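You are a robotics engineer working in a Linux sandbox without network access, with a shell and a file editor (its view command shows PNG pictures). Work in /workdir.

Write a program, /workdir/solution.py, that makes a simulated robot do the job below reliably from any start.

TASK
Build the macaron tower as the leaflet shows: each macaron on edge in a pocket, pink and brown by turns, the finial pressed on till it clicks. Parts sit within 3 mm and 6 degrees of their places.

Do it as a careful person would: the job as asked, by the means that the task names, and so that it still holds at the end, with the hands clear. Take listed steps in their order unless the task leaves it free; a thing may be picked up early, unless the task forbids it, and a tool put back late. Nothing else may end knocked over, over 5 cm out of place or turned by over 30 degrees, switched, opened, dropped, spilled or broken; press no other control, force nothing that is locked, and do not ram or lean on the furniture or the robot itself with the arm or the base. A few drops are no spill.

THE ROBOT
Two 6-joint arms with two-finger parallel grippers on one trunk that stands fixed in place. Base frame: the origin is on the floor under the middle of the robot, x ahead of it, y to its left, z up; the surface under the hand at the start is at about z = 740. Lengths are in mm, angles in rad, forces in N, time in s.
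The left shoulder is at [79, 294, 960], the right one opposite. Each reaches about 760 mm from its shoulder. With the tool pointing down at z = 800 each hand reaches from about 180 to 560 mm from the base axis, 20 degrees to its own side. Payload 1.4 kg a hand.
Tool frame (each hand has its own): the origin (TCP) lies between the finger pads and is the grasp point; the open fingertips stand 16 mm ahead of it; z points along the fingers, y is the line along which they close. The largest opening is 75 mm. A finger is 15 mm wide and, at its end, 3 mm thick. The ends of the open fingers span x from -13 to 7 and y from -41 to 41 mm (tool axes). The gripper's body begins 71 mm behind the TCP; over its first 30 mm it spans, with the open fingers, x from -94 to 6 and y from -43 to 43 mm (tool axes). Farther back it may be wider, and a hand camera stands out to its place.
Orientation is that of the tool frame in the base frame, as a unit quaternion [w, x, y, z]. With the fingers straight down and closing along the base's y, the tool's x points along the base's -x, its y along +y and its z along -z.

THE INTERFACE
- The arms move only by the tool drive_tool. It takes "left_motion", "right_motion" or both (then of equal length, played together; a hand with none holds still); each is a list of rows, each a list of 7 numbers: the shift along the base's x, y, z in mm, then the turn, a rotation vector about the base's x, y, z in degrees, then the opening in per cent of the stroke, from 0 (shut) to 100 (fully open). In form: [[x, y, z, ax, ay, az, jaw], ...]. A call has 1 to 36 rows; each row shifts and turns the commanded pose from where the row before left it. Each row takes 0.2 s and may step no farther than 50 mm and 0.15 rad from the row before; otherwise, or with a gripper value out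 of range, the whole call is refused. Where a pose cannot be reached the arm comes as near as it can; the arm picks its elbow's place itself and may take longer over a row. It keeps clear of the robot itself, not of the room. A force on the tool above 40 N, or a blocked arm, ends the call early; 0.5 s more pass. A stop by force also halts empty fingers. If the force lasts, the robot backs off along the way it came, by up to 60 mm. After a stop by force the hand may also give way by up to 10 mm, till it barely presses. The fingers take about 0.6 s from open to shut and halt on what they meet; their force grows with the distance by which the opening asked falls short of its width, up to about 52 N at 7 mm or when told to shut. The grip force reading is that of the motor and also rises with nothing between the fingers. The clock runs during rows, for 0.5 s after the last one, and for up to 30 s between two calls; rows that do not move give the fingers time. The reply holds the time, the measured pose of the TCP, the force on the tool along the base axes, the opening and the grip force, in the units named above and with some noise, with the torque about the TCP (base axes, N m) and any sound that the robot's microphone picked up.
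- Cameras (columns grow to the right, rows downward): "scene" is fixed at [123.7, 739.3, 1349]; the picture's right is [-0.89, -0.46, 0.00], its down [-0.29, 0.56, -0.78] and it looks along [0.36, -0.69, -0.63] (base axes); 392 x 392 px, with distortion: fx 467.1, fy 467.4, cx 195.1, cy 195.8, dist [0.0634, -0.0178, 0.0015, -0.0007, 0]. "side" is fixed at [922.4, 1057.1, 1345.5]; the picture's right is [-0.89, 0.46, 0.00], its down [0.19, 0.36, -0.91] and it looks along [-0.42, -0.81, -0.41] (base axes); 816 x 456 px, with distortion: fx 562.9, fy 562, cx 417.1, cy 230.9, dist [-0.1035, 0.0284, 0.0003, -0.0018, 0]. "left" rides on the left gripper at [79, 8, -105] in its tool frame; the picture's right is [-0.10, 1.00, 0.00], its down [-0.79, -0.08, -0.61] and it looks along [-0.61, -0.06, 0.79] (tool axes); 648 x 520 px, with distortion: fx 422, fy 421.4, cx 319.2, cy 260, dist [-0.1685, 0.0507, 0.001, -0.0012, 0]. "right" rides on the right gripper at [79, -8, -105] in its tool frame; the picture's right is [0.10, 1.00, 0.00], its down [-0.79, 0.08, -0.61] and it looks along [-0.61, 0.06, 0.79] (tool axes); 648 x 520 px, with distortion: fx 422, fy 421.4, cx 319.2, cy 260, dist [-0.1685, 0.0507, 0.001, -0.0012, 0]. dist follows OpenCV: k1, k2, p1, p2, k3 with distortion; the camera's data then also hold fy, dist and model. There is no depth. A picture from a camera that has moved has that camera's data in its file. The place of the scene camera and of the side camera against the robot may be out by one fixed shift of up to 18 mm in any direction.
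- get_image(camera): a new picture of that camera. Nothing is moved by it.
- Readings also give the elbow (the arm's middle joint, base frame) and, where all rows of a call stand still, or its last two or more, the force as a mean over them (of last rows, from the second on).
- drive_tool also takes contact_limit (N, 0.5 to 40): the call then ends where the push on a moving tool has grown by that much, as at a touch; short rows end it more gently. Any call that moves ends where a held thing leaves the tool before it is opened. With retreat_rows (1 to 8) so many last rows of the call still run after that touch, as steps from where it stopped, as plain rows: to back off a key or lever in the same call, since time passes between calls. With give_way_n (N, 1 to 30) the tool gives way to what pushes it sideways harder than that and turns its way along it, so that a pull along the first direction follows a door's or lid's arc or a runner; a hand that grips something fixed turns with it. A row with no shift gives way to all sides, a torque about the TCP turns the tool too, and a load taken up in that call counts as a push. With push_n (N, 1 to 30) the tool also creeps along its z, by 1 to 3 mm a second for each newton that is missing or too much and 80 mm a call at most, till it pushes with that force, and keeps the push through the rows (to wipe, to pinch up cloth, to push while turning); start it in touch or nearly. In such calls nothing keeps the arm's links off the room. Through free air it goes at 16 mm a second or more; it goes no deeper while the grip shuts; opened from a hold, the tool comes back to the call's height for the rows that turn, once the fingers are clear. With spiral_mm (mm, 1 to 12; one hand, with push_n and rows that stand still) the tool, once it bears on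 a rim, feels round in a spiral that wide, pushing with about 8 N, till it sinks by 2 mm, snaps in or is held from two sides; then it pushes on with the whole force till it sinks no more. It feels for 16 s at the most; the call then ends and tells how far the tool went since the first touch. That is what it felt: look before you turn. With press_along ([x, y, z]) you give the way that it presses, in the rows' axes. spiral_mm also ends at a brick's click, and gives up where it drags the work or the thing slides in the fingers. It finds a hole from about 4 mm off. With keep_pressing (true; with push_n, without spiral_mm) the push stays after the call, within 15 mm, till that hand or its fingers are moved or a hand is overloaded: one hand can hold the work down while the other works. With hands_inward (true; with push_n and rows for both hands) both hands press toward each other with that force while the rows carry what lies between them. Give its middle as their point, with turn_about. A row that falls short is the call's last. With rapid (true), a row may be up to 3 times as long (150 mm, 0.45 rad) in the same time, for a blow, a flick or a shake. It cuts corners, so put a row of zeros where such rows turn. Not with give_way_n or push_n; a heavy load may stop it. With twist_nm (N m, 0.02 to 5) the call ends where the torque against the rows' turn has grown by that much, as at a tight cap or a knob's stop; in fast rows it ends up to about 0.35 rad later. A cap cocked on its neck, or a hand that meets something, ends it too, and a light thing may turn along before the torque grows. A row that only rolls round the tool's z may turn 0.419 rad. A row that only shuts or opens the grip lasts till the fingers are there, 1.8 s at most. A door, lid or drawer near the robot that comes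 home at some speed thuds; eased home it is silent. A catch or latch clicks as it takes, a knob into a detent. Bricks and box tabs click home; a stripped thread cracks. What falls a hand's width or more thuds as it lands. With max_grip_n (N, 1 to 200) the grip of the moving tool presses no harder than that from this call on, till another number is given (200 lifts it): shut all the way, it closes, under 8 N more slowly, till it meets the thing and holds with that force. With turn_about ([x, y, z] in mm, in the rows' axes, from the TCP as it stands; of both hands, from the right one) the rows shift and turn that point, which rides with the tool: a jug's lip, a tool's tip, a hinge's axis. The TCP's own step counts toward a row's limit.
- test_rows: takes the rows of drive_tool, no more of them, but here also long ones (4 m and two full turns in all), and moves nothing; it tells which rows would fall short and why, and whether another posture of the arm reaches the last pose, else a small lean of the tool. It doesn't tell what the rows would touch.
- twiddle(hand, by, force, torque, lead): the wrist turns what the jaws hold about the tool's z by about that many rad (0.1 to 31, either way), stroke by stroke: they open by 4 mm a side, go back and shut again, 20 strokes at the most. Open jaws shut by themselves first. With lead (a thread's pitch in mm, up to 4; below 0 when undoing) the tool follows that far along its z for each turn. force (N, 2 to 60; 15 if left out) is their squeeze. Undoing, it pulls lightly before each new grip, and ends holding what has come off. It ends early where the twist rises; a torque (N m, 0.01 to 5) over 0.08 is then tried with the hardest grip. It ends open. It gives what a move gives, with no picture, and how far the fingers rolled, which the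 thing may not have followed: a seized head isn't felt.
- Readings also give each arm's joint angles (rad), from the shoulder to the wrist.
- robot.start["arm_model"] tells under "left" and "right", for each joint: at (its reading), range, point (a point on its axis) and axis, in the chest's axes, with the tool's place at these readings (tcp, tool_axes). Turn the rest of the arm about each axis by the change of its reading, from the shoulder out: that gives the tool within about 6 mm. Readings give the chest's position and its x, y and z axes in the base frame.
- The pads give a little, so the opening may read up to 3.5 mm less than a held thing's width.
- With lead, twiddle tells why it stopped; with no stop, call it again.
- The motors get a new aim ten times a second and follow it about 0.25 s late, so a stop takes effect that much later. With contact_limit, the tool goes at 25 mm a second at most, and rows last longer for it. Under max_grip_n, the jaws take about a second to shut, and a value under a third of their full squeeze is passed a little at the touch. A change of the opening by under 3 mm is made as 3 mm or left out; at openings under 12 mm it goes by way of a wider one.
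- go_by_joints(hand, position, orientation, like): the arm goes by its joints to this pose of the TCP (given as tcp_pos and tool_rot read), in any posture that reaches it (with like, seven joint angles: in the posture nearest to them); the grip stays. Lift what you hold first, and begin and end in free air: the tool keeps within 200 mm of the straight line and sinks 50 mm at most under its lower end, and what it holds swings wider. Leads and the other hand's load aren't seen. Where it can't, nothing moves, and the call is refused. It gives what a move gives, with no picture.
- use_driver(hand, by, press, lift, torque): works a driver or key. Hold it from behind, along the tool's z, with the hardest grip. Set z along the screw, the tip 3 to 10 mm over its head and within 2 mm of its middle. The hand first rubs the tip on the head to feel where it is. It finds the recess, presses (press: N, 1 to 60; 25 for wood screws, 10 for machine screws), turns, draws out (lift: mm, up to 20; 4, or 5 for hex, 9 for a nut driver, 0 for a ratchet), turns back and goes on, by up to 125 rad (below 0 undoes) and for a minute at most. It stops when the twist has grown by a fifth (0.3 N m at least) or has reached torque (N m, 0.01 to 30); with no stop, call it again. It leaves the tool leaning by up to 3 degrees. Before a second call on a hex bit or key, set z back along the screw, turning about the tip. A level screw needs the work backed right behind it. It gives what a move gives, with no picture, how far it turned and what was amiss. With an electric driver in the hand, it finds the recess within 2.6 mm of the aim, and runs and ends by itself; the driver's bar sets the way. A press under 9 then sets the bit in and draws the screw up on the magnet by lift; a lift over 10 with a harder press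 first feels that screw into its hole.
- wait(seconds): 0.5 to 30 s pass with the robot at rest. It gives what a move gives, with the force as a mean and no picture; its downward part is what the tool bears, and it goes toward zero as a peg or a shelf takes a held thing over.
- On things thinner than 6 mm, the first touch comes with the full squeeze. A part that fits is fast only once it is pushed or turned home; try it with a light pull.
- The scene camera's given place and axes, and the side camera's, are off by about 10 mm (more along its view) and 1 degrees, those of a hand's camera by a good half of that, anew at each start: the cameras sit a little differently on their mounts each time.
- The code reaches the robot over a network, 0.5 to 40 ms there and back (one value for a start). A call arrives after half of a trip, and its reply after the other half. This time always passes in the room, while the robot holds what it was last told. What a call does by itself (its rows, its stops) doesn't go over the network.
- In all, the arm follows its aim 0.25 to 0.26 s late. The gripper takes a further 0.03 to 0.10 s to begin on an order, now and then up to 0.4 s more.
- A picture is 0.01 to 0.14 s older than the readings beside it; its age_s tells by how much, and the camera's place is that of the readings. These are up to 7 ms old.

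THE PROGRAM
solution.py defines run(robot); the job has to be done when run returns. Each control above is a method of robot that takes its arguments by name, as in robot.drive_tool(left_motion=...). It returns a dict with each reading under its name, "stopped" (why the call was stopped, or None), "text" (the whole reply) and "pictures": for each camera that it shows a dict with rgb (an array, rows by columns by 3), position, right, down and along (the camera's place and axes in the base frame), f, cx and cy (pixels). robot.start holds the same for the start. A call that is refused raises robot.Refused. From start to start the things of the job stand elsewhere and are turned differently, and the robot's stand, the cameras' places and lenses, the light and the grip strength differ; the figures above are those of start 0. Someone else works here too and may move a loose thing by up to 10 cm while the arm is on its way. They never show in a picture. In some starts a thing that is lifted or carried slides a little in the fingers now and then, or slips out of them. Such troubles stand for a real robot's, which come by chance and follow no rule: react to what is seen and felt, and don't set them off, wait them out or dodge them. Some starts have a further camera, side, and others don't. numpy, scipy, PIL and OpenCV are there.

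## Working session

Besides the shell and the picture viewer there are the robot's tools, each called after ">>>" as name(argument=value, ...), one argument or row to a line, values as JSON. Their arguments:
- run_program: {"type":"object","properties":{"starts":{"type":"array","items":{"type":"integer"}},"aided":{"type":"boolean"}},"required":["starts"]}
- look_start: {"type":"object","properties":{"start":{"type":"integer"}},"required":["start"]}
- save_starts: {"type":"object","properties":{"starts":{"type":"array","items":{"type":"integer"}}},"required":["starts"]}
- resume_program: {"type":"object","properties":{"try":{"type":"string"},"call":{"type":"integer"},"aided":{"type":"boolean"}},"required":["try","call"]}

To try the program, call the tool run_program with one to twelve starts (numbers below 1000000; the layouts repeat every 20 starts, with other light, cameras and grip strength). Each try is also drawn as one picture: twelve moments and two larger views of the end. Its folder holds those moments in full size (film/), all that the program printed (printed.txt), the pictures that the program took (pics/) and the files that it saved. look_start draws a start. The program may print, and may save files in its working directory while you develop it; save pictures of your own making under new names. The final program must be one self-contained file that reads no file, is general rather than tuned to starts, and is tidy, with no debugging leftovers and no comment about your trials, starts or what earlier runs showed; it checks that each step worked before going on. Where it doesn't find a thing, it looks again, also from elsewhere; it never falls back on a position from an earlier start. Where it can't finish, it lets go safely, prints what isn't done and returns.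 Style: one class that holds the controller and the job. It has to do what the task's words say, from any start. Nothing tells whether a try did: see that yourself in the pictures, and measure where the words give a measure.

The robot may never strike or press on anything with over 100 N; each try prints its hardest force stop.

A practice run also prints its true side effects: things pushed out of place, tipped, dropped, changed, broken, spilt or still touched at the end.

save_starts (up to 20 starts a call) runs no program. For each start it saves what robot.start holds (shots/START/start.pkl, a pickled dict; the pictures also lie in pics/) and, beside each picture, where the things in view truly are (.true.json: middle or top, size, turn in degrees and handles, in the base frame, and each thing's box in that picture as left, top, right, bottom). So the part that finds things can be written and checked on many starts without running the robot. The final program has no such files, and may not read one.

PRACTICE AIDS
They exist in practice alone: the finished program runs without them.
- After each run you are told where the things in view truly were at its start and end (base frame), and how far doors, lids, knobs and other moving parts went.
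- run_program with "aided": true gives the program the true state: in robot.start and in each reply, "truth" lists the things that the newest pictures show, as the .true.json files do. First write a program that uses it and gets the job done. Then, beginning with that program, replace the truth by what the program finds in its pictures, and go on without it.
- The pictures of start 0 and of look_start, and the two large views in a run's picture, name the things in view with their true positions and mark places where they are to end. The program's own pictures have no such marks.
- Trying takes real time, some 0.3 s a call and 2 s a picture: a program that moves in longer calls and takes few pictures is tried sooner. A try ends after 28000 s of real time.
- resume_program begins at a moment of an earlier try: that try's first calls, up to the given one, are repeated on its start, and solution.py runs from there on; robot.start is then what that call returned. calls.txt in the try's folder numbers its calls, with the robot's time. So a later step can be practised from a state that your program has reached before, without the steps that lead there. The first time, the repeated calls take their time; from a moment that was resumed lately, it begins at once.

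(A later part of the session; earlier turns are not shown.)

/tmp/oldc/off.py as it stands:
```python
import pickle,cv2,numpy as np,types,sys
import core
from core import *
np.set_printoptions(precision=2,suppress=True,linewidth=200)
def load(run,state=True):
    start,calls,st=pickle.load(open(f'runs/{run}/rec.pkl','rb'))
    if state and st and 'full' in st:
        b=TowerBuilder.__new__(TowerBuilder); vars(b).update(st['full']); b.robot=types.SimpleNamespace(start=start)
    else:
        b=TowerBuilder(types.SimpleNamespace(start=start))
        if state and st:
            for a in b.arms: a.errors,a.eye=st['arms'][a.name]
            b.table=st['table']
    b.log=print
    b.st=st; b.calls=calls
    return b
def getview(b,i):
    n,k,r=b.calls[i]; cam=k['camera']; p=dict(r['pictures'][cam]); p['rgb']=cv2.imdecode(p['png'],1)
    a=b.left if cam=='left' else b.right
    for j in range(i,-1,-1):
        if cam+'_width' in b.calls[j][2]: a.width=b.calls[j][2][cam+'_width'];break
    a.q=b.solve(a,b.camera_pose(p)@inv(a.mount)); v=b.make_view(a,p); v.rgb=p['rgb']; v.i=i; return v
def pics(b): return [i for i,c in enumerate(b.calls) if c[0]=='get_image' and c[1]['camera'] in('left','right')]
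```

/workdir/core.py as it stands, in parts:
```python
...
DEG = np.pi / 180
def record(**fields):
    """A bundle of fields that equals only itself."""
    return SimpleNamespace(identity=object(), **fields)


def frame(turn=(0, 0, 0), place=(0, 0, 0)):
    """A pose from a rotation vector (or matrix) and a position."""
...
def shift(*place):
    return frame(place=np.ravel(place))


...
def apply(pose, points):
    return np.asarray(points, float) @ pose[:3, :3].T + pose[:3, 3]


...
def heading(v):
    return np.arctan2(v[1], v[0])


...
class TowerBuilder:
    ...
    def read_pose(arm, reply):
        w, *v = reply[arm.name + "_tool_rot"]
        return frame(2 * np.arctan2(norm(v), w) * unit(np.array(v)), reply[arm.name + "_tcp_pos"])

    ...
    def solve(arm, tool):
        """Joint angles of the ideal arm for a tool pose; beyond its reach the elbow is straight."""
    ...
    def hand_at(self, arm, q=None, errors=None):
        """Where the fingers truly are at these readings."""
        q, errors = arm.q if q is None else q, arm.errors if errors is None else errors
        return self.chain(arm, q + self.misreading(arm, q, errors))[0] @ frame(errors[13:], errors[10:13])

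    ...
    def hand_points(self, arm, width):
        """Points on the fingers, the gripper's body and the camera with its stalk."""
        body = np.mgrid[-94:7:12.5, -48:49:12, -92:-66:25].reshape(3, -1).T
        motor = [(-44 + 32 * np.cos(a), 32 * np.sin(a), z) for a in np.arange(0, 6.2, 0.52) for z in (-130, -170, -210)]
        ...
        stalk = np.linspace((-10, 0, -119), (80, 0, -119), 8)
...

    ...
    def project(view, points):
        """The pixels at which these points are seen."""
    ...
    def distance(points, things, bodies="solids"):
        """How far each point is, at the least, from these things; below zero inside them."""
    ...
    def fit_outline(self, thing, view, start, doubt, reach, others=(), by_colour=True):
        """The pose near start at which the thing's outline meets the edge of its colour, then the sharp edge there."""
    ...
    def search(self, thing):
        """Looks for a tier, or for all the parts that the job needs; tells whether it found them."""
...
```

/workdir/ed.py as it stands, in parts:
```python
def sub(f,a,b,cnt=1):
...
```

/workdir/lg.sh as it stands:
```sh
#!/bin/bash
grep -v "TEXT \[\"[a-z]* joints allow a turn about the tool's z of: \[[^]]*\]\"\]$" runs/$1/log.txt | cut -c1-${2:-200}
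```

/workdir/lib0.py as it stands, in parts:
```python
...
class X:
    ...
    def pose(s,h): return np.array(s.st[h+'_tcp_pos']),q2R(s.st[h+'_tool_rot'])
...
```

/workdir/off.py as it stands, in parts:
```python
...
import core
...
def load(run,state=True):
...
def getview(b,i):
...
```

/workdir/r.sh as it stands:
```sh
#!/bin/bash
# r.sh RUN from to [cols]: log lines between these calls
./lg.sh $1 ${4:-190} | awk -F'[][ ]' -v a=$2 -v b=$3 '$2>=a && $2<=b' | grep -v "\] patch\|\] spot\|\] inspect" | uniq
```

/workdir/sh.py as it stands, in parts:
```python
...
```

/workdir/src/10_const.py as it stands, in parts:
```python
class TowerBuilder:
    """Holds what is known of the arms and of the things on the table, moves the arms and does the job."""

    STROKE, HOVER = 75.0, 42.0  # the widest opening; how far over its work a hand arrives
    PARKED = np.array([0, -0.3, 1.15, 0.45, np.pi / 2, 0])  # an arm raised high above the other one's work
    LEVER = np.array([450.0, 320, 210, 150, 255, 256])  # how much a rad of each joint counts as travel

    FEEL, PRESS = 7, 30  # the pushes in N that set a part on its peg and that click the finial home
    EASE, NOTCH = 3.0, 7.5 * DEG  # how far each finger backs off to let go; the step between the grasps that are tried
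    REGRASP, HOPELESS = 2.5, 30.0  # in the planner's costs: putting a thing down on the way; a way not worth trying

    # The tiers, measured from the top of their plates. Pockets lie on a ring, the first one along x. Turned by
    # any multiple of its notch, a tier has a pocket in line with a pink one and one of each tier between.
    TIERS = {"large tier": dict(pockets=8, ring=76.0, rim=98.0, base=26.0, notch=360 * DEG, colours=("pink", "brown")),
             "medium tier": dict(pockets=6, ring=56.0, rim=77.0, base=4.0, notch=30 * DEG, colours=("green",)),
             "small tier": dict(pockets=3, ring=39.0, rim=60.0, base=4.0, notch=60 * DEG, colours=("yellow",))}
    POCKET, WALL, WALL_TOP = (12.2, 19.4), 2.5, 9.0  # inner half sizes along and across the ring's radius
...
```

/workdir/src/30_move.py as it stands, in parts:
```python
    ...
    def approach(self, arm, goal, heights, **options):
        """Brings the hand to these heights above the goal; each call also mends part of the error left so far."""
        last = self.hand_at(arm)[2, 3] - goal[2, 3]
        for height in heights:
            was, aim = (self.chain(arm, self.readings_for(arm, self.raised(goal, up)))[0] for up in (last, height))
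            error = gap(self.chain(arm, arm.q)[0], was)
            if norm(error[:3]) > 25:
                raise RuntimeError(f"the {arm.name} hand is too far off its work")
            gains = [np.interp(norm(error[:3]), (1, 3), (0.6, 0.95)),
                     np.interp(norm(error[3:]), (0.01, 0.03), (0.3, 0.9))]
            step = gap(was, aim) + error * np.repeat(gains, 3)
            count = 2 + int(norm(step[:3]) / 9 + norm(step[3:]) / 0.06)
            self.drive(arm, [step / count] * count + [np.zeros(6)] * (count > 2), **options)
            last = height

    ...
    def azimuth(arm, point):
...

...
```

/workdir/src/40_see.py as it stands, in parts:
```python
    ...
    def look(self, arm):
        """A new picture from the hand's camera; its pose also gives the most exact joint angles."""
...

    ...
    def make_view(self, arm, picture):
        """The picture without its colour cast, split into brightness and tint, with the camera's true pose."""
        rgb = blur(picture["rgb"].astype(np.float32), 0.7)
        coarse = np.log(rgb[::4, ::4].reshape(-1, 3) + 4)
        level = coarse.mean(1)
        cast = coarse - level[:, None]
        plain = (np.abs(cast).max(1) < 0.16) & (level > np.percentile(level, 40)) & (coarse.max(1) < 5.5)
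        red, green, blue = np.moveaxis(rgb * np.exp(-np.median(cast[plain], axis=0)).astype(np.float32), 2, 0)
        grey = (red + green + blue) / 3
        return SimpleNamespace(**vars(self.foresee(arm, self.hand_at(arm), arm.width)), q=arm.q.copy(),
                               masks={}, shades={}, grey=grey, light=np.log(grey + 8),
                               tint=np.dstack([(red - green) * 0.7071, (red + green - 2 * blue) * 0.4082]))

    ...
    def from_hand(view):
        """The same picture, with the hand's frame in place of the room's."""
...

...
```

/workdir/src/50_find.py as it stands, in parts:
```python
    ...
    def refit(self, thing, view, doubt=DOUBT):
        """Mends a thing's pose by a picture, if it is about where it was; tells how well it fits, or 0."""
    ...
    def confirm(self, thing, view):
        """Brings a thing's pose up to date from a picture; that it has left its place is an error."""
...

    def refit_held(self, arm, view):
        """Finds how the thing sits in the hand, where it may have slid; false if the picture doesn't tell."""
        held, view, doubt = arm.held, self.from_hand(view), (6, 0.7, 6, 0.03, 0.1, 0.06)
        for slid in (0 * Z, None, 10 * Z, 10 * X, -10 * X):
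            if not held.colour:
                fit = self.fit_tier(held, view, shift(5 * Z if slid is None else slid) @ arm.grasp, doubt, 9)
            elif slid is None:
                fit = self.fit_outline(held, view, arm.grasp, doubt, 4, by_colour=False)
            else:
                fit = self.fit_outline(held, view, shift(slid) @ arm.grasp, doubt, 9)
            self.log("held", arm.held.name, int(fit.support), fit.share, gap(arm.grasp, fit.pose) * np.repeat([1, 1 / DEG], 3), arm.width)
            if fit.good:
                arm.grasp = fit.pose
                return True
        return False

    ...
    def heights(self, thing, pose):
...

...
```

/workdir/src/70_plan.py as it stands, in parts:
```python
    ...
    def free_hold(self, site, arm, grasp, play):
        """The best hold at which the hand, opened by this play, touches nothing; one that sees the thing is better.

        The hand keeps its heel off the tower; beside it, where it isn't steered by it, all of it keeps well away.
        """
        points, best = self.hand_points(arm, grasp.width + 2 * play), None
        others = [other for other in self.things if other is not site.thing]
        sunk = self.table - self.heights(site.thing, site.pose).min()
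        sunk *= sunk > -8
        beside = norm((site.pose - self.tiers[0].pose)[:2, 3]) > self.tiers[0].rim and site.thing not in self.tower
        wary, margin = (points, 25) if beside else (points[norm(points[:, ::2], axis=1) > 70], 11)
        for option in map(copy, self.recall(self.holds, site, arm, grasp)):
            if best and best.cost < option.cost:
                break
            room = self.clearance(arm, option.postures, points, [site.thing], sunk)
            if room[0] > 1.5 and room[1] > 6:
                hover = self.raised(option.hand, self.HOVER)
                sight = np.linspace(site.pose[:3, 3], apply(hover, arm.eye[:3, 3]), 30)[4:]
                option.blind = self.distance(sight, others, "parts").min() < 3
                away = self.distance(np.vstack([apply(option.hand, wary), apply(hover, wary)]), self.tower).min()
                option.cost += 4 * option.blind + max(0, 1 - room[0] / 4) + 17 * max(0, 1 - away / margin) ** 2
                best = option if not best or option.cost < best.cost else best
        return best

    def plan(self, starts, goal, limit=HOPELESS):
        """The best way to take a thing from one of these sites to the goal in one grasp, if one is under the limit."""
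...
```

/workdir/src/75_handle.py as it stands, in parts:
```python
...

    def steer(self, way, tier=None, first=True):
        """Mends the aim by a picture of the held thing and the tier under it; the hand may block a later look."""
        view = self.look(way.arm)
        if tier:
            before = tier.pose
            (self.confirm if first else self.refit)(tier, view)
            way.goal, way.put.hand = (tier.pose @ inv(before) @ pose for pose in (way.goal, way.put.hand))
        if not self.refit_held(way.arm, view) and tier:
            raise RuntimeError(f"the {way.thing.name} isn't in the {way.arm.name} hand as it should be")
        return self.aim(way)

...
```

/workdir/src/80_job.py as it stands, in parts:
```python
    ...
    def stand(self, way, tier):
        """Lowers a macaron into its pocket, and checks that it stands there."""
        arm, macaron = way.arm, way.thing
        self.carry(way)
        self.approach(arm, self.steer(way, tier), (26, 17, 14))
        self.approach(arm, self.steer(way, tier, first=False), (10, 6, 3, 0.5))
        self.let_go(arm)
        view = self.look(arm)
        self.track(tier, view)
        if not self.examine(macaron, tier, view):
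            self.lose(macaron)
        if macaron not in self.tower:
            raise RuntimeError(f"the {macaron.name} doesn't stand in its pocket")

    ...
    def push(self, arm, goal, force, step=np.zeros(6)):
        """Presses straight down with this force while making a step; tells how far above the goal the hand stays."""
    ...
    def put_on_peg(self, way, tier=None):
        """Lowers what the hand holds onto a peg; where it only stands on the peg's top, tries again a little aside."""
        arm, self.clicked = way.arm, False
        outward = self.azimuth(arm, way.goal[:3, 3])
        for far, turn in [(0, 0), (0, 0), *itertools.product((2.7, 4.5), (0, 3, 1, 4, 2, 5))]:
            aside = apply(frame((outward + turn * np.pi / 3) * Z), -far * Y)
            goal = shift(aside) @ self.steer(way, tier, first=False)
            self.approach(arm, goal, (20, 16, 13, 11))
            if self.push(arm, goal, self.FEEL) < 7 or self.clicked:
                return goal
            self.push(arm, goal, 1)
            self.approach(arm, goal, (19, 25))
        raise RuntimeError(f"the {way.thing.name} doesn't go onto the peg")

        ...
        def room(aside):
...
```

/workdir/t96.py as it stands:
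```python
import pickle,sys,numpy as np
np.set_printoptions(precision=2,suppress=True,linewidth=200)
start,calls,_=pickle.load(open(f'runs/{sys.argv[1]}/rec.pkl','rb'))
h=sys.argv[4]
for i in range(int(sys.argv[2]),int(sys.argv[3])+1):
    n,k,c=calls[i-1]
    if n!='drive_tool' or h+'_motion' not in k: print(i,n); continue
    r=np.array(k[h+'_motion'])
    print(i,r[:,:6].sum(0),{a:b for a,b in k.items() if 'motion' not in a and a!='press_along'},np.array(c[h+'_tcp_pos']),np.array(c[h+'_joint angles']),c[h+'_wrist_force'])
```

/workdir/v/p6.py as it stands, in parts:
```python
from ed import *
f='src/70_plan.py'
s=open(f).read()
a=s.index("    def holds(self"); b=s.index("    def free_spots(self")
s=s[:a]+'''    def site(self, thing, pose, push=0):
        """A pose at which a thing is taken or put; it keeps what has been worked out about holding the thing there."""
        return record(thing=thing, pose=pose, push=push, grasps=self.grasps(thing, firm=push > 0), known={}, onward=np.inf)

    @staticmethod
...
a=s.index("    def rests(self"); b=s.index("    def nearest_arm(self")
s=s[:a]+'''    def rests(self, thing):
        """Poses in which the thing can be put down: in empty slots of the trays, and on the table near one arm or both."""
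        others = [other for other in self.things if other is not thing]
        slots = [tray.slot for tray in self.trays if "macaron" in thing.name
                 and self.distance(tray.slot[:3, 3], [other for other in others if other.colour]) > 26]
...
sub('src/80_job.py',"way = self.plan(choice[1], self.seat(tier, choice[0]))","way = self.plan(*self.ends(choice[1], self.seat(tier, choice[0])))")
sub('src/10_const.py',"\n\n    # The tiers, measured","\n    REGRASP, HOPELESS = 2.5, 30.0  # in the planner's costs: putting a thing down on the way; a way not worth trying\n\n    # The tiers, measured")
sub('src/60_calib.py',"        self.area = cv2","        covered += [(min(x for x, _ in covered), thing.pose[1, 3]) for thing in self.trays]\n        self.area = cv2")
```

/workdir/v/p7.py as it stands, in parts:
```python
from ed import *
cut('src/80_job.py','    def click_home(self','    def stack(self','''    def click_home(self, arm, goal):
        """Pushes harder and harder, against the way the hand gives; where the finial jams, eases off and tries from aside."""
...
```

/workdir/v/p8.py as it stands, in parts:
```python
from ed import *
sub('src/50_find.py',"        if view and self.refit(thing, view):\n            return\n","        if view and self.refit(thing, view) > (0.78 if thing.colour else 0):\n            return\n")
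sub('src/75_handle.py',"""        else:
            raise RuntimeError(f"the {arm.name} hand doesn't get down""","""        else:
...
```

```bash
cd /workdir && python3 t96.py 039_start83 476 488 right | cut -c1-170; python3 t96.py 039_start82 484 494 right| cut -c1-170; python3 t96.py 044_start128 270 290 left| cut -c1-170; ./r.sh 044_start128 260 300 | grep -v TEXT | cut -c1-140
```

```text
476 [-14.06  18.28  -5.7  -27.08 -11.57  -0.88] {} [ 463.5 -332.7  810.8] [ 0.25  0.61  0.    2.04  0.32  2.2  -1.78] [0.0, -1.7, 2.0]
477 get_image
478 [  0.77   1.18 -19.7    0.62   0.02  -0.39] {} [ 464.  -332.6  792.2] [ 0.25  0.67  0.    2.04  0.26  2.2  -1.77] [-0.2, -0.3, 3.1]
479 [  1.24   0.83 -14.48   0.27   0.06  -0.  ] {} [ 464.9 -332.3  777.5] [ 0.25  0.72  0.    2.03  0.22  2.2  -1.77] [-3.2, -2.2, 3.7]
480 [ 0.31  0.42 -8.92  0.34 -0.03 -0.08] {} [ 465.2 -332.4  770.5] [ 0.25  0.74  0.    2.02  0.21  2.19 -1.76] [-1.1, -0.6, 4.7]
481 [ 0.11  0.48 -6.91  0.25 -0.03  0.02] {} [ 468.5 -332.4  769.9] [ 0.25  0.75  0.    2.02  0.19  2.21 -1.75] [-5.4, -1.0, 19.6]
482 [-2.92  0.77 -6.27  0.96  1.05  0.5 ] {} [ 468.2 -332.9  768.6] [ 0.25  0.75  0.    2.02  0.18  2.2  -1.75] [-6.7, -1.3, 23.6]
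483 [-2.64  1.24 -4.96  0.66  1.06  0.59] {} [ 468.1 -333.3  767.2] [ 0.25  0.75  0.    2.03  0.15  2.2  -1.75] [-9.2, 1.0, 29.4]
484 [-2.54  1.62 -3.55  0.5   1.76  0.56] {} [ 467.9 -333.   765.4] [ 0.25  0.76  0.    2.02  0.17  2.19 -1.76] [-7.3, -0.4, 29.4]
485 [0. 0. 0. 0. 0. 0.] {'max_grip_n': 15} [ 473.3 -330.1  764.7] [ 0.25  0.76  0.    2.02  0.14  2.18 -1.75] [-3.0, 0.2, 27.3]
486 [-106.62  478.49  227.39  108.18  -36.81  -19.93] {} [349.4 142.9 968.7] [ 1.12  0.37  0.    1.79 -0.05  2.02  0.15] [-3.3, -6.7, -1.0]
487 [ -26.67   62.49 -167.85    2.16    7.74   -0.17] {} [323.6 210.8 803.5] [ 1.2   0.84  0.    1.67 -0.32  2.02  0.34] [-2.8, -6.5, 2.4]
488 get_image
484 [-0.33 -0.06 -4.69 -0.01 -0.01 -0.02] {} [ 612.5 -378.4  762. ] [-0.01  1.01  0.    1.33  0.24  2.17  0.72] [-5.1, -0.2, 3.4]
485 [0. 0. 0. 0. 0. 0.] {'max_grip_n': 15} [ 612.7 -378.3  761.7] [-0.01  1.01  0.    1.33  0.24  2.17  0.72] [-3.1, 0.0, 2.0]
486 [-112.09   31.93   58.06  -54.17  112.27  105.12] {} [ 501.4 -347.   813.3] [ 0.24  0.86  0.    1.65  0.61  2.37 -1.57] [-0.5, -0.3, -3.2]
487 get_image
488 [ -2.07   1.15 -17.58  -0.98  -0.44   0.31] {} [ 499.5 -346.7  800.9] [ 0.24  0.88  0.    1.67  0.56  2.38 -1.57] [-0.7, -0.9, 3.4]
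489 [  0.94  -0.21 -16.31  -0.09  -0.06   0.03] {} [ 499.4 -347.4  787.4] [ 0.24  0.93  0.    1.66  0.53  2.4  -1.58] [-2.2, 0.9, 10.5]
490 [ 1.02  0.45 -6.92  0.62 -0.63 -0.16] {} [ 500.8 -346.8  787.2] [ 0.25  0.93  0.    1.66  0.53  2.41 -1.6 ] [-4.9, 2.7, 19.4]
491 [-0.32 -0.12 -8.04  1.64 -1.31 -0.99] {} [ 500.7 -346.8  786.4] [ 0.25  0.94  0.    1.66  0.53  2.41 -1.6 ] [-1.4, 5.7, 24.8]
492 [0. 0. 0. 0. 0. 0.] {} [ 505.1 -347.3  788.3] [ 0.25  0.94  0.    1.66  0.5   2.42 -1.6 ] [0.2, 5.3, 24.0]
493 [ 0.23  0.06 50.36  0.   -0.01  0.  ] {} [ 503.2 -347.   819.4] [ 0.24  0.84  0.    1.67  0.58  2.38 -1.57] [4.4, 2.0, -4.2]
494 get_image
270 [84.36 73.18 -8.01  0.51 -0.81 -0.81] {} [364.5  87.7 898.1] [ 0.63  0.62  0.    1.34  1.22  1.55 -0.22] [1.5, -1.0, 0.7]
271 [-1.25  1.32 -8.52  0.06 -0.    0.06] {} [361.7  90.1 890.2] [ 0.63  0.62  0.    1.37  1.19  1.55 -0.22] [2.2, -2.9, 0.3]
272 [ 0.94 -0.59 -6.47 -0.04 -0.15  0.06] {} [362.4  89.  885.5] [ 0.63  0.62  0.    1.39  1.17  1.55 -0.22] [-0.3, 0.6, 2.0]
273 get_image
274 [ 0.52  0.28 -7.61  0.01 -0.03  0.06] {} [363.4  89.4 877.4] [ 0.62  0.64  0.    1.4   1.15  1.55 -0.22] [-1.8, -0.1, 1.7]
275 [-0.2  -0.09 -3.89 -0.01 -0.1   0.06] {} [364.   89.2 875.4] [ 0.62  0.64  0.    1.41  1.14  1.55 -0.22] [3.8, -3.3, 8.3]
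276 [-0.72  0.04 -4.42  0.   -0.07  0.06] {} [363.1  89.3 874.3] [ 0.63  0.63  0.    1.43  1.12  1.55 -0.22] [4.9, -3.1, 17.0]
277 [-0.02 -0.05 -5.54  0.1   0.08  0.09] {} [362.9  89.7 873.6] [ 0.62  0.62  0.    1.44  1.11  1.55 -0.22] [-0.4, -1.1, 22.6]
278 [0. 0. 0. 0. 0. 0.] {'push_n': 7} [363.   89.5 875.2] [ 0.62  0.62  0.    1.43  1.12  1.55 -0.22] [-4.4, 2.7, 5.3]
279 [0. 0. 0. 0. 0. 0.] {'push_n': 1} [362.9  89.3 875.6] [ 0.63  0.62  0.    1.42  1.12  1.55 -0.22] [-5.1, 3.6, 2.6]
280 [ 0.08 -0.01  1.01  0.1   0.08  0.09] {} [362.9  89.3 875.7] [ 0.63  0.62  0.    1.42  1.12  1.55 -0.22] [-6.8, 4.1, -0.4]
281 [0.05 0.01 6.58 0.1  0.08 0.09] {} [364.7  87.8 880.1] [ 0.63  0.64  0.    1.39  1.15  1.56 -0.22] [-5.2, 3.4, -2.0]
282 get_image
283 [-1.26  1.56 -2.47  0.03  0.05  0.09] {} [361.8  90.8 877.9] [ 0.63  0.63  0.    1.41  1.15  1.56 -0.22] [5.0, -3.3, -0.5]
284 [ 0.96 -1.19 -4.27 -0.14 -0.23  0.08] {} [362.7  89.9 875.8] [ 0.63  0.64  0.    1.41  1.14  1.56 -0.22] [0.5, -1.5, 2.1]
285 [ 0.3  -0.54 -4.9  -0.05 -0.13  0.06] {} [363.1  90.3 875. ] [ 0.62  0.63  0.    1.42  1.14  1.56 -0.22] [5.2, -5.1, 12.1]
286 [-0.03 -1.   -6.26 -0.02 -0.07  0.06] {} [362.1  90.2 873.5] [ 0.63  0.63  0.    1.42  1.13  1.56 -0.22] [3.6, -2.7, 21.4]
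287 [0. 0. 0. 0. 0. 0.] {'push_n': 7} [363.   89.7 875.1] [ 0.63  0.63  0.    1.42  1.13  1.56 -0.22] [-4.7, 4.1, 5.2]
288 [0. 0. 0. 0. 0. 0.] {'push_n': 1} [363.1  89.7 875.4] [ 0.63  0.64  0.    1.41  1.14  1.56 -0.22] [-6.3, 4.1, 2.1]
289 [-0.05 -0.25  1.17 -0.06 -0.06  0.03] {} [362.8  89.6 875.6] [ 0.63  0.64  0.    1.41  1.14  1.56 -0.22] [-7.0, 4.2, -1.1]
290 [ 0.1  -0.17  6.62 -0.07 -0.09  0.06] {} [366.   87.5 879.3] [ 0.63  0.63  0.    1.4   1.14  1.56 -0.22] [4.4, -2.8, -1.0]
[262 p72 584s] refit medium tier 165 0.99 [-0.15  0.51 -0.96 -0.08  0.09  0.04]
[267 p72 591s] took medium tier [-0.33 -0.39 -0.68 -0.31 -0.33  0.07] 21.10 53.80
[269 p73 598s] refit large tier 146 0.98 [ 7.28  1.58 -6.07  0.44 -1.21  0.  ]
[269 p73 598s] held medium tier 148 0.99 [ 0.66  0.1  -0.79  0.12 -0.34  0.12] 21.10
[273 p74 603s] held medium tier 148 0.99 [ 0.    0.03  0.11 -0.07  0.07 -0.02] 21.10
[278 p74 608s] pressed 7 [-0.07  0.27 17.62 -0.34 -0.25 -0.29] [-4.4, 2.7, 5.3] 21.10
[279 p74 610s] pressed 1 [-0.17  0.06 18.02 -0.34 -0.25 -0.29] [-5.1, 3.6, 2.6] 21.10
[282 p75 612s] held medium tier 148 0.99 [ 0.01 -0.03 -0.05  0.06  0.03  0.01] 21.10
[287 p75 617s] pressed 7 [-0.01  0.43 17.53  0.09  0.23 -0.2 ] [-4.7, 4.1, 5.2] 21.10
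[288 p75 618s] pressed 1 [ 0.1   0.41 17.83  0.19  0.18 -0.09] [-6.3, 4.1, 2.1] 21.10
[291 p76 620s] held medium tier 149 0.99 [-0.03 -0.05 -0.01  0.03 -0.07  0.01] 21.10
[296 p76 625s] pressed 7 [-0.12  0.22 17.56  0.06 -0.2  -0.1 ] [-1.6, 2.2, 6.1] 21.10
[297 p76 626s] pressed 1 [-0.12  0.22 17.95  0.06 -0.2   0.06] [-6.3, 4.7, 0.6] 21.10
[300 p77 628s] held medium tier 148 0.99 [ 0.03 -0.01  0.    0.06  0.01  0.01] 21.10
```

```bash
cd /workdir && cat > t102.py <<'E'
import pickle,sys,glob
from off import *
def show(run,h,ii):
    b=load(run); arm=getattr(b,h); 
    for i in ii:
        n,k,c=b.calls[i-1]; P=b.read_pose(arm,c); F=np.array(c[h+'_wrist_force']); T=np.array(c[h+'_torque'])
        q=b.solve(arm,P); H=b.hand_at(arm,q); pts=b.hand_points(arm,c[h+'_width']); W=apply(H,pts)
        r=np.cross(F,T)/(F@F)*1000
        low=np.argsort(W[:,2])[:1]
        d=b.distance(W,b.trays); 
        print(run,i,'F',F,'T',T,'r',r,'tool',H[:3,:3].T@r,'lean',np.arccos(-H[2,2])/DEG,'low',pts[low],W[low,2]-b.table,'tray',pts[d.argmin()],d.min(),W[d.argmin()])
    return b
b=show('047_start206','right',(760,762,771)); print([t.pose[:2,3].round() for t in b.trays])
show('039_start83','right',(479,483)); show('039_start82','right',(488,491)); show('043_start123','right',(484,488)); show('043_start115','right',(487,491))
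E
python3 t102.py
```

```text
047_start206 760 F [-2.6  1.   2.6] T [-0.09  0.09  0.01] r [-15.43 -14.33  -9.92] tool [-17.32 -15.46  -1.59] lean 39.54029177372927 low [[ -3.5 -26.5  16. ]] [22.39] tray [-94. -12. -67.] 15.90447101718105 [ 337.44 -284.66  770.68]
047_start206 762 F [-8.  -4.  30.3] T [-3.45 -0.73 -0.93] r [  25.89 -112.19   -7.98] tool [-89.19  25.43 -68.69] lean 41.78474964588152 low [[ -3.5 -26.2  16. ]] [16.85] tray [-94.   0. -67.] 5.675762593622958 [ 350.22 -282.55  760.46]
047_start206 771 F [-7.8 -0.3 34. ] T [-3.98 -0.4  -0.98] r [  11.42 -117.48    1.58] tool [-83.74  41.72 -71.98] lean 41.54092585535652 low [[ -3.5 -25.8  16. ]] [9.68] tray [-94.  24. -67.] 2.623838880763527 [ 347.64 -281.51  757.4 ]
[array([350., 194.]), array([349., 256.]), array([352., 122.]), array([348., 326.]), array([403., 326.]), array([404., 125.]), array([406., 261.]), array([407., 195.]), array([ 390., -389.]), array([ 432., -313.]), array([ 445., -379.]), array([ 365., -262.]), array([ 419., -248.]), array([ 377., -324.]), array([ 474., -237.]), array([ 487., -302.]), array([ 501., -367.])]
039_start83 479 F [-3.2 -2.2  3.7] T [-0.08  0.1   0.02] r [-14.39  -8.06 -17.24] tool [-9.25 16.26 14.81] lean 37.33389906780629 low [[ -3.5  -20.65  16.  ]] [18.02] tray [-94. -48. -67.] 15.889510215498222 [ 454.91 -214.91  770.8 ]
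039_start83 483 F [-9.2  1.  29.4] T [3.09 0.55 0.98] r [-15.99 105.12  -8.58] tool [-86.95 -25.84 -56.14] lean 37.99295358201151 low [[-3.5  20.35 16.  ]] [7.13] tray [-94.   0. -67.] 4.40053505662212 [ 415.85 -234.46  759.31]
039_start82 488 F [-0.7 -0.9  3.4] T [ 0.1   0.06 -0.04] r [-13.06  24.26   3.73] tool [-16.45   6.32 -21.51] lean 44.45700190997913 low [[-94.  48. -67.]] [37.15] tray [-94.  48. -67.] 24.145195425607405 [ 421.89 -245.75  778.21]
039_start82 491 F [-1.4  5.7 24.8] T [ 2.64  1.59 -0.15] r [-62.03 100.48 -26.6 ] tool [-98.4   31.36 -63.13] lean 46.074363414606395 low [[-94. -48. -67.]] [19.59] tray [-94. -48. -67.] 6.591575973584527 [ 512.91 -221.65  760.65]
043_start123 484 F [-4.3 -1.7  3.9] T [0.09 0.06 0.07] r [-9.65 17.82 -2.87] tool [-18.04   1.9   -9.48] lean 35.86329806764834 low [[ -3.5 -20.7  16. ]] [7.96] tray [-94. -48. -67.] 8.992993318305588 [ 451.92 -213.19  764.15]
043_start123 488 F [-5.8 -1.3 22. ] T [2.39 0.26 0.62] r [-12.57 108.17   3.08] tool [-82.9  -30.27 -63.88] lean 36.34172742587324 low [[-3.5 20.4 16. ]] [4.37] tray [-94.  12. -67.] 4.834337733466709 [ 401.96 -235.49  759.99]
043_start115 487 F [ 1.1 -0.2  2.8] T [0.05 0.13 0.02] r [-40.48  12.98  16.83] tool [-28.61  15.33 -32.21] lean 109.27901257328374 low [[ 114.99    1.21 -126.12]] [563.47] tray [ 114.99    1.21 -126.12] 550.4701371518106 [ 293.2  -288.81 1304.28]
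043_start115 491 F [0.1 0.6 2. ] T [0.06 0.1  0.01] r [-44.39  27.23  -5.95] tool [ -7.77  29.03 -42.95] lean 109.27874860394758 low [[ 114.99    1.21 -126.12]] [563.47] tray [ 114.99    1.21 -126.12] 550.4694634380578 [ 293.2  -288.9  1304.28]
```

```bash
cd /workdir && python3 - <<'E'
import json,glob
for f in glob.glob('shots/1000/pics/*scene*.true.json')+glob.glob('shots/1000/*scene*.true.json'):
    d=json.load(open(f))
    for t in (d if isinstance(d,list) else d.get('things',d)):
        s=json.dumps(t)
        if 'tray' in s: print(s[:300])
E
ls shots/1000 shots/1000/pics | head -20
```

```text
shots/1000:
pics
start.pkl

shots/1000/pics:
000_left.json
000_left.png
000_left.true.json
000_right.json
000_right.png
000_right.true.json
000_scene.json
000_scene.png
000_scene.true.json
000_side.json
000_side.png
000_side.true.json
```

```bash
cd /workdir && python3 - <<'E'
import json,glob
for f in glob.glob('shots/1000/pics/*.true.json'):
    d=json.load(open(f)); print(f,type(d))
    for t in (d if isinstance(d,list) else d.get('things',d)):
        s=json.dumps(t)
        if 'macaron' not in s[:40]: print(s[:260])
E
python3 sh.py 047_start206 2 1.2 758 766
```

```text
shots/1000/pics/000_side.true.json <class 'dict'>
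{"name": "large tier", "centre": [477.0, 40.0, 785.0], "size": [196.0, 196.0, 90.0], "yaw": -105.0, "tilt": 0, "foot_top_z": [740.0, 830.0], "box": [348, 232, 434, 282]}
{"name": "medium tier", "centre": [599.0, 363.0, 774.0], "size": [154.0, 154.0, 68.0], "yaw": 167.0, "tilt": 0, "foot_top_z": [740.0, 808.0], "box": [212, 278, 295, 330]}
shots/1000/pics/000_scene.true.json <class 'dict'>
{"name": "large tier", "centre": [477.0, 40.0, 785.0], "size": [196.0, 196.0, 90.0], "yaw": -105.0, "tilt": 0, "foot_top_z": [740.0, 830.0], "box": [141, 201, 219, 273]}
{"name": "medium tier", "centre": [599.0, 363.0, 774.0], "size": [154.0, 154.0, 68.0], "yaw": 167.0, "tilt": 0, "foot_top_z": [740.0, 808.0], "box": [273, 278, 343, 349]}
shots/1000/pics/000_right.true.json <class 'dict'>
{"name": "large tier", "centre": [477.0, 40.0, 785.0], "size": [196.0, 196.0, 90.0], "yaw": -105.0, "tilt": 0, "foot_top_z": [740.0, 830.0], "box": [358, 170, 538, 320]}
{"name": "medium tier", "centre": [599.0, 363.0, 774.0], "size": [154.0, 154.0, 68.0], "yaw": 167.0, "tilt": 0, "foot_top_z": [740.0, 808.0], "box": [565, 286, 662, 366]}
shots/1000/pics/000_left.true.json <class 'dict'>
{"name": "large tier", "centre": [477.0, 40.0, 785.0], "size": [196.0, 196.0, 90.0], "yaw": -105.0, "tilt": 0, "foot_top_z": [740.0, 830.0], "box": [134, 182, 330, 338]}
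{"name": "medium tier", "centre": [599.0, 363.0, 774.0], "size": [154.0, 154.0, 68.0], "yaw": 167.0, "tilt": 0, "foot_top_z": [740.0, 808.0], "box": [458, 252, 579, 343]}
```

```bash
cd /workdir && cat > t103.py <<'E'
from off import *
b=load('047_start206'); ims=[]
for i in (723,588):
    v=getview(b,i if b.calls[i][0]=='get_image' else i-1)
for i in (765,587,747+1):
    v=getview(b,i); S=2
    im=cv2.resize((255*(v.rgb[...,::-1]/255.)**0.6).astype(np.uint8),None,fx=S,fy=S,interpolation=cv2.INTER_CUBIC)
    for t in b.trays[8:]:
        F=shift(*t.pose[:3,3])@frame(heading(t.slot[:,2])*Z)
        for h,col in((4,(0,255,0)),(13,(0,0,255)),(19,(255,255,0))):
            c=b.project(v,apply(F,[(sx*14.5,sy*22,h) for sx,sy in((1,1),(1,-1),(-1,-1),(-1,1))]))
            for p in c: cv2.circle(im,tuple(((p+.5)*S).round().astype(int).tolist()),2,col,-1)
    ims.append(im)
cv2.imwrite('v/a.jpg',np.hstack([ims[0][400:1040,600:1296],ims[1][100:740,200:1100]]))
E
python3 t103.py
```

```text
(no output)
```

View /workdir/v/a.jpg

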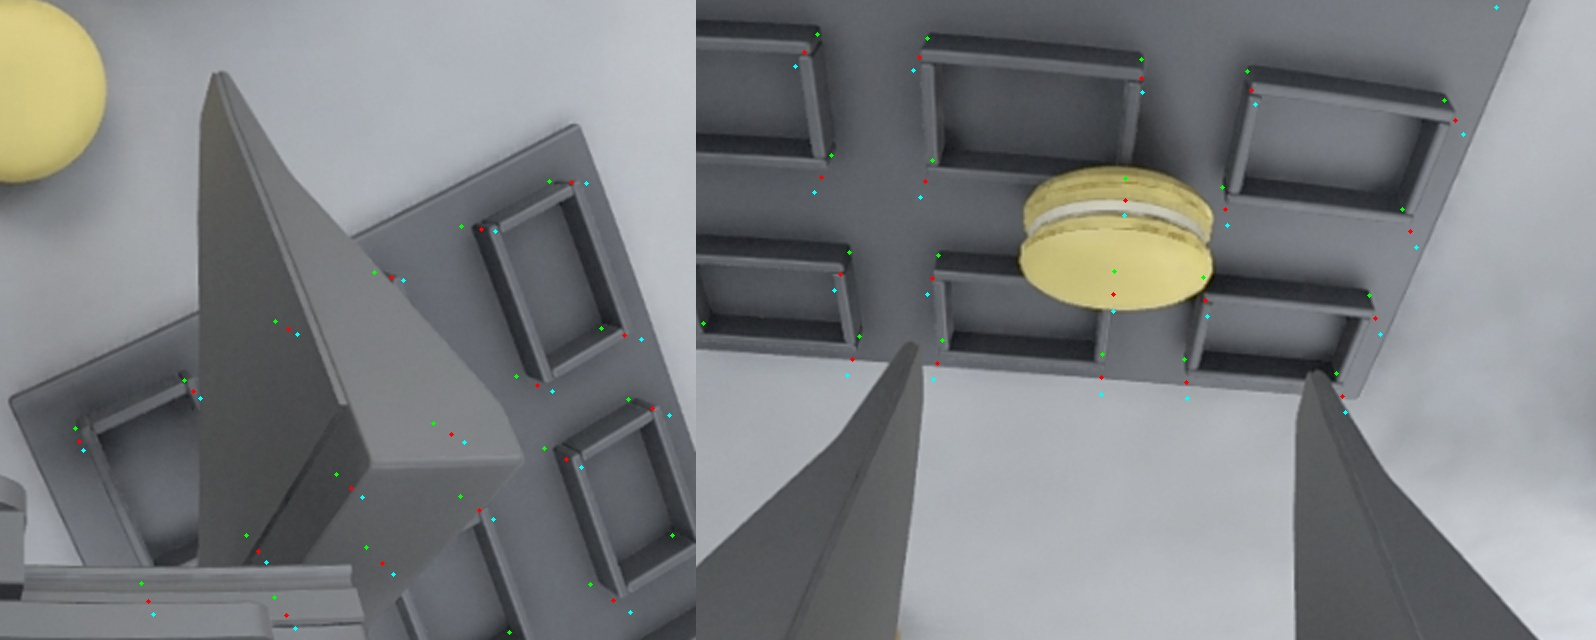

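```bash
cd /workdir; ls runs/047_start205/pics | head -40; python3 - <<'E'
import cv2,glob,numpy as np
fs=sorted(glob.glob('/workdir/runs/047_start205/pics/*right.png'))
print(fs)
ims=[cv2.resize(cv2.imread(f),None,fx=.7,fy=.7,interpolation=cv2.INTER_AREA) for f in fs[:6]]
for f in fs: 
    im=cv2.imread(f); print(f[-14:],np.percentile(im.mean(2),[5,25,50,75,95]))
while len(ims)<6: ims.append(ims[0]*0)
cv2.imwrite('/workdir/v/a.jpg',np.vstack([np.hstack(ims[:3]),np.hstack(ims[3:])]))
E
```

```text
000_left.json
000_left.png
000_right.json
000_right.png
000_scene.json
000_scene.png
000_side.json
000_side.png
004_left.json
004_left.png
006_left.json
006_left.png
009_left.json
009_left.png
012_left.json
012_left.png
014_left.json
014_left.png
017_left.json
017_left.png
021_right.json
021_right.png
024_right.json
024_right.png
026_right.json
026_right.png
029_right.json
029_right.png
031_right.json
031_right.png
034_right.json
034_right.png
['/workdir/runs/047_start205/pics/000_right.png', '/workdir/runs/047_start205/pics/021_right.png', '/workdir/runs/047_start205/pics/024_right.png', '/workdir/runs/047_start205/pics/026_right.png', '/workdir/runs/047_start205/pics/029_right.png', '/workdir/runs/047_start205/pics/031_right.png', '/workdir/runs/047_start205/pics/034_right.png']
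/000_right.png [ 94.         150.33333333 246.66666667 255.         255.        ]
/021_right.png [ 87.66666667 161.         240.         255.         255.        ]
/024_right.png [ 75.66666667 135.33333333 204.         254.33333333 255.        ]
/026_right.png [111.33333333 171.58333333 253.66666667 255.         255.        ]
/029_right.png [139.33333333 211.         254.33333333 255.         255.        ]
/031_right.png [118.33333333 189.66666667 249.         255.         255.        ]
/034_right.png [ 93.66666667 135.66666667 220.33333333 254.66666667 255.        ]
```

View /workdir/v/a.jpg

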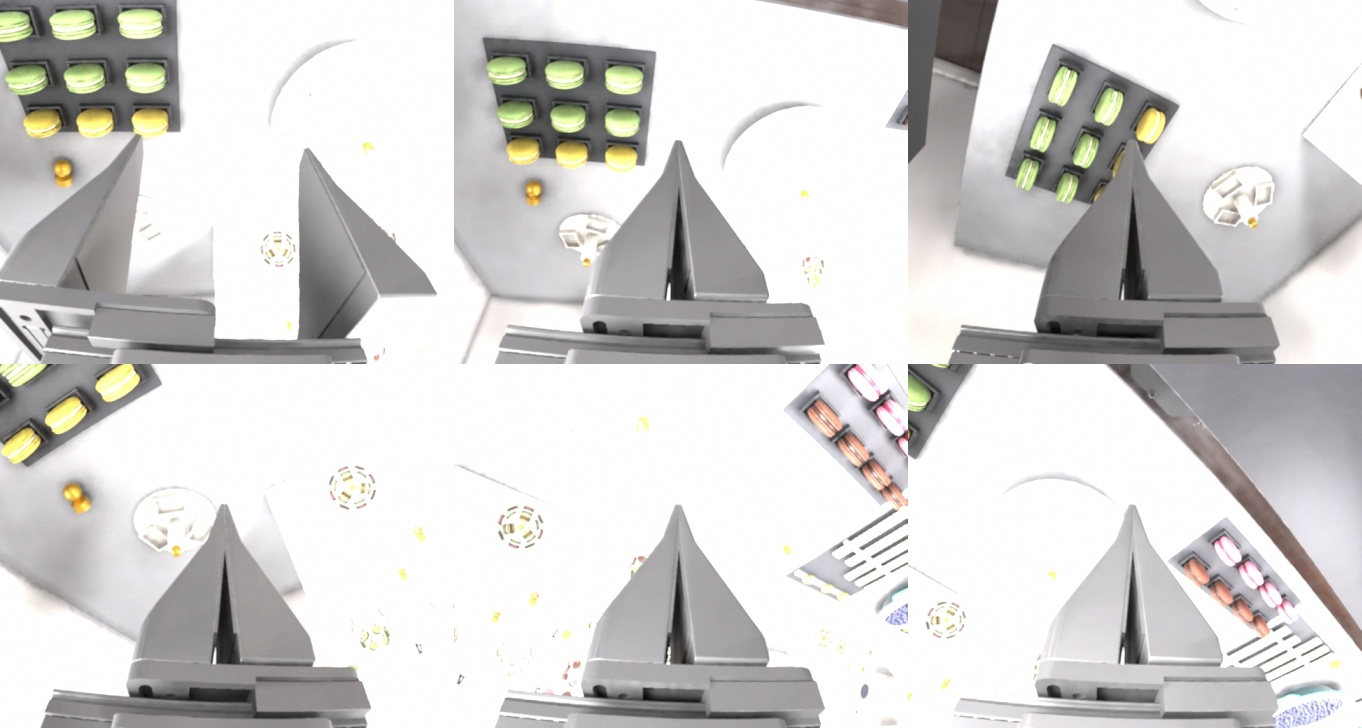

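```bash
cd /workdir && cat > t104.py <<'E'
import glob,cv2,numpy as np,re
S={}
for f in glob.glob('runs/*/pics/000_*t.png')+glob.glob('shots/*/pics/000_*t.png'):
    n=int(re.search(r'(?:start|shots/)(\d+)',f).group(1)); cam=f.split('_')[-1][:-4]
    if (n,cam) in S and 'shots' not in f: continue
    im=cv2.imread(f)[:330]; S[n,cam]=((im.min(2)>=250).mean(),np.median(im),np.percentile(im.mean(2),90))
print(len({n for n,_ in S}))
for k in sorted(S,key=lambda k:-S[k][0])[:12]: print(k,np.round(S[k],2))
print(np.percentile([v[2] for v in S.values()],[0,1,5,25,50,75,95,99]))
for k in sorted(S,key=lambda k:S[k][2])[:5]: print(k,np.round(S[k],2))
print(S[205,'left'])
E
python3 t104.py
```

```text
109
(205, 'right') [  0.59 254.   255.  ]
(126, 'left') [6.0000e-02 1.1500e+02 2.4133e+02]
(74, 'left') [5.00e-02 1.85e+02 2.40e+02]
(127, 'right') [5.0000e-02 1.4800e+02 2.2867e+02]
(204, 'left') [3.0000e-02 1.1100e+02 2.3733e+02]
(103, 'right') [2.0000e-02 1.1400e+02 1.9433e+02]
(109, 'right') [2.00e-02 1.26e+02 2.01e+02]
(112, 'right') [2.00e-02 1.37e+02 2.05e+02]
(1010, 'right') [2.00e-02 1.20e+02 1.92e+02]
(83, 'right') [1.00e-02 1.25e+02 1.84e+02]
(129, 'right') [1.0000e-02 1.1800e+02 1.9767e+02]
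(138, 'right') [1.00e-02 1.09e+02 2.00e+02]
[124.66666667 134.02       145.33333333 158.41666667 170.33333333
 183.91666667 201.3        239.54666667]
(141, 'right') [  0.    67.   124.67]
(207, 'right') [  0.    67.   130.67]
(139, 'right') [  0.  85. 133.]
(115, 'right') [  0.  74. 139.]
(105, 'right') [  0.  83. 139.]
(np.float64(0.0), np.float64(120.0), np.float64(162.33333333333334))
```

```bash
cd /workdir && cp -r src old/src_047 && cat ed.py && cat > v/p.py <<'E'
import sys; sys.path.insert(0,'/workdir')
from ed import *
sub('src/40_see.py','''        level = coarse.mean(1)
        cast = coarse - level[:, None]
        plain = (np.abs(cast).max(1) < 0.16) & (level > np.percentile(level, 40)) & (coarse.max(1) < 5.5)
''','''        coarse = coarse[coarse.max(1) < 5.5]
        level = coarse.mean(1)
        cast = coarse - level[:, None]
        plain = (np.abs(cast).max(1) < 0.16) & (level > np.percentile(level, 40))
''')
sub('src/50_find.py','''    def refit_held(self, arm, view):
        """Finds how the thing sits in the hand, where it may have slid; false if the picture doesn't tell."""
        held, view, doubt = arm.held, self.from_hand(view), (6, 0.7, 6, 0.03, 0.1, 0.06)
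''','''    def refit_held(self, arm, view, doubt):
        """Finds how the thing sits in the hand, where it may have slid; false if the picture doesn't tell."""
        tower = [record(pose=arm.eye @ inv(view.pose) @ member.pose, parts=member.parts) for member in self.tower]
        held, view = arm.held, self.from_hand(view)
''')
sub('src/50_find.py','arm.grasp, doubt, 4, by_colour=False)','arm.grasp, doubt, 4, tower, by_colour=False)')
sub('src/50_find.py','fit = self.fit_outline(held, view, shift(slid) @ arm.grasp, doubt, 9)','fit = self.fit_outline(held, view, shift(slid) @ arm.grasp, doubt, 9, tower)')
sub('src/75_handle.py','''    def steer(self, way, tier=None, first=True):
        """Mends the aim by a picture of the held thing and the tier under it; the hand may block a later look."""
        view = self.look(way.arm)
        if tier:
            before = tier.pose
            (self.confirm if first else self.refit)(tier, view)
            way.goal, way.put.hand = (tier.pose @ inv(before) @ pose for pose in (way.goal, way.put.hand))
        if not self.refit_held(way.arm, view) and tier:
''','''    def steer(self, way, tier=None, looks=0):
        """Mends the aim by a picture of the held thing and the tier under it, after so many looks at them.

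        The hand may block a later look. After two, depths and tilts are kept, as more fits only make them drift.
        """
        view, keep = self.look(way.arm), looks > 1
        if tier:
            before = tier.pose
            if looks:
                self.refit(tier, view, (8, 8, 1, 0.004, 0.004, 0.1) if keep else self.DOUBT)
            else:
                self.confirm(tier, view)
            way.goal, way.put.hand = (tier.pose @ inv(before) @ pose for pose in (way.goal, way.put.hand))
        doubt = (1, 0.7, 6, 0.01, 0.02, 0.02) if keep else (6, 0.7, 6, 0.03, 0.1, 0.06)
        if not self.refit_held(way.arm, view, doubt) and tier:
''')
sub('src/80_job.py','self.steer(way, tier, first=False), (10, 6','self.steer(way, tier, looks=1), (10, 6')
sub('src/80_job.py','''        outward = self.azimuth(arm, way.goal[:3, 3])
        for far, turn in [(0, 0), (0, 0), *itertools.product((2.7, 4.5), (0, 3, 1, 4, 2, 5))]:
            aside = apply(frame((outward + turn * np.pi / 3) * Z), -far * Y)
            goal = shift(aside) @ self.steer(way, tier, first=False)
            self.approach(arm, goal, (20, 16, 13, 11))
            if self.push(arm, goal, self.FEEL) < 7 or self.clicked:
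                return goal
''','''        outward, heights = self.azimuth(arm, way.goal[:3, 3]), []
        for far, turn in [(0, 0), (0, 0), *itertools.product((2.7, 4.5), (0, 3, 1, 4, 2, 5))]:
            aside = apply(frame((outward + turn * np.pi / 3) * Z), -far * Y)
            goal = shift(aside) @ self.steer(way, tier, looks=1 + len(heights))
            self.approach(arm, goal, (20, 16, 13, 11))
            heights.append(self.push(arm, goal, self.FEEL))
            if heights[-1] < max(8, max(heights) - 7) or self.clicked:
                return goal
''')
sub('src/60_calib.py','XXXX','XXXX') if 0 else None
sub('src/70_plan.py','''        The hand keeps its heel off the tower; beside it, where it isn't steered by it, all of it keeps well away.
''','''        The hand keeps its heel off the tower and the trays. Beside the tower, where it isn't steered by it, all of
        the hand keeps well away.
''')
sub('src/70_plan.py','''        wary, margin = (points, 25) if beside else (points[norm(points[:, ::2], axis=1) > 70], 11)
''','''        heel = points[norm(points[:, ::2], axis=1) > 70]
        margins = [(points, self.tower, 25), (heel, self.trays, 10)] if beside else [(heel, self.tower, 11)]
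''')
sub('src/70_plan.py','''                away = self.distance(np.vstack([apply(option.hand, wary), apply(hover, wary)]), self.tower).min()
                option.cost += 4 * option.blind + max(0, 1 - room[0] / 4) + 17 * max(0, 1 - away / margin) ** 2
''','''                option.cost += 4 * option.blind + max(0, 1 - room[0] / 4)
                for wary, things, margin in margins:
                    away = self.distance(np.vstack([apply(option.hand, wary), apply(hover, wary)]), things).min()
                    option.cost += 17 * max(0, 1 - away / margin) ** 2
''')
sub('src/30_move.py','''        """Brings the hand to these heights above the goal; each call also mends part of the error left so far."""
''','''        """Brings the hand to these heights above the goal; each call also mends part of the error left so far.

        A hand that bears on something is sent no deeper.
        """
''')
sub('src/30_move.py','''            count = 2 + int(norm(step[:3]) / 9''','''            if self.reply[arm.name + "_wrist_force"][2] > self.BEARING:
                step *= step[2] > 0
            count = 2 + int(norm(step[:3]) / 9''')
sub('src/10_const.py','''    EASE, NOTCH''','''    BEARING = 17  # an upward force in N that the joints' friction doesn't explain
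    EASE, NOTCH''')
E
python3 v/p.py && ./go.sh && diff -r old/src_047 src | grep -c '^>'
```

```text
def sub(f,a,b,cnt=1):
    s=open(f).read(); assert a in s,(f,a); open(f,'w').write(s.replace(a,b) if cnt==0 else s.replace(a,b,cnt))
def cut(f,a,b,new):
    s=open(f).read(); i=s.index(a); j=s.index(b,i) if b else len(s); open(f,'w').write(s[:i]+new+s[j:])
39
```

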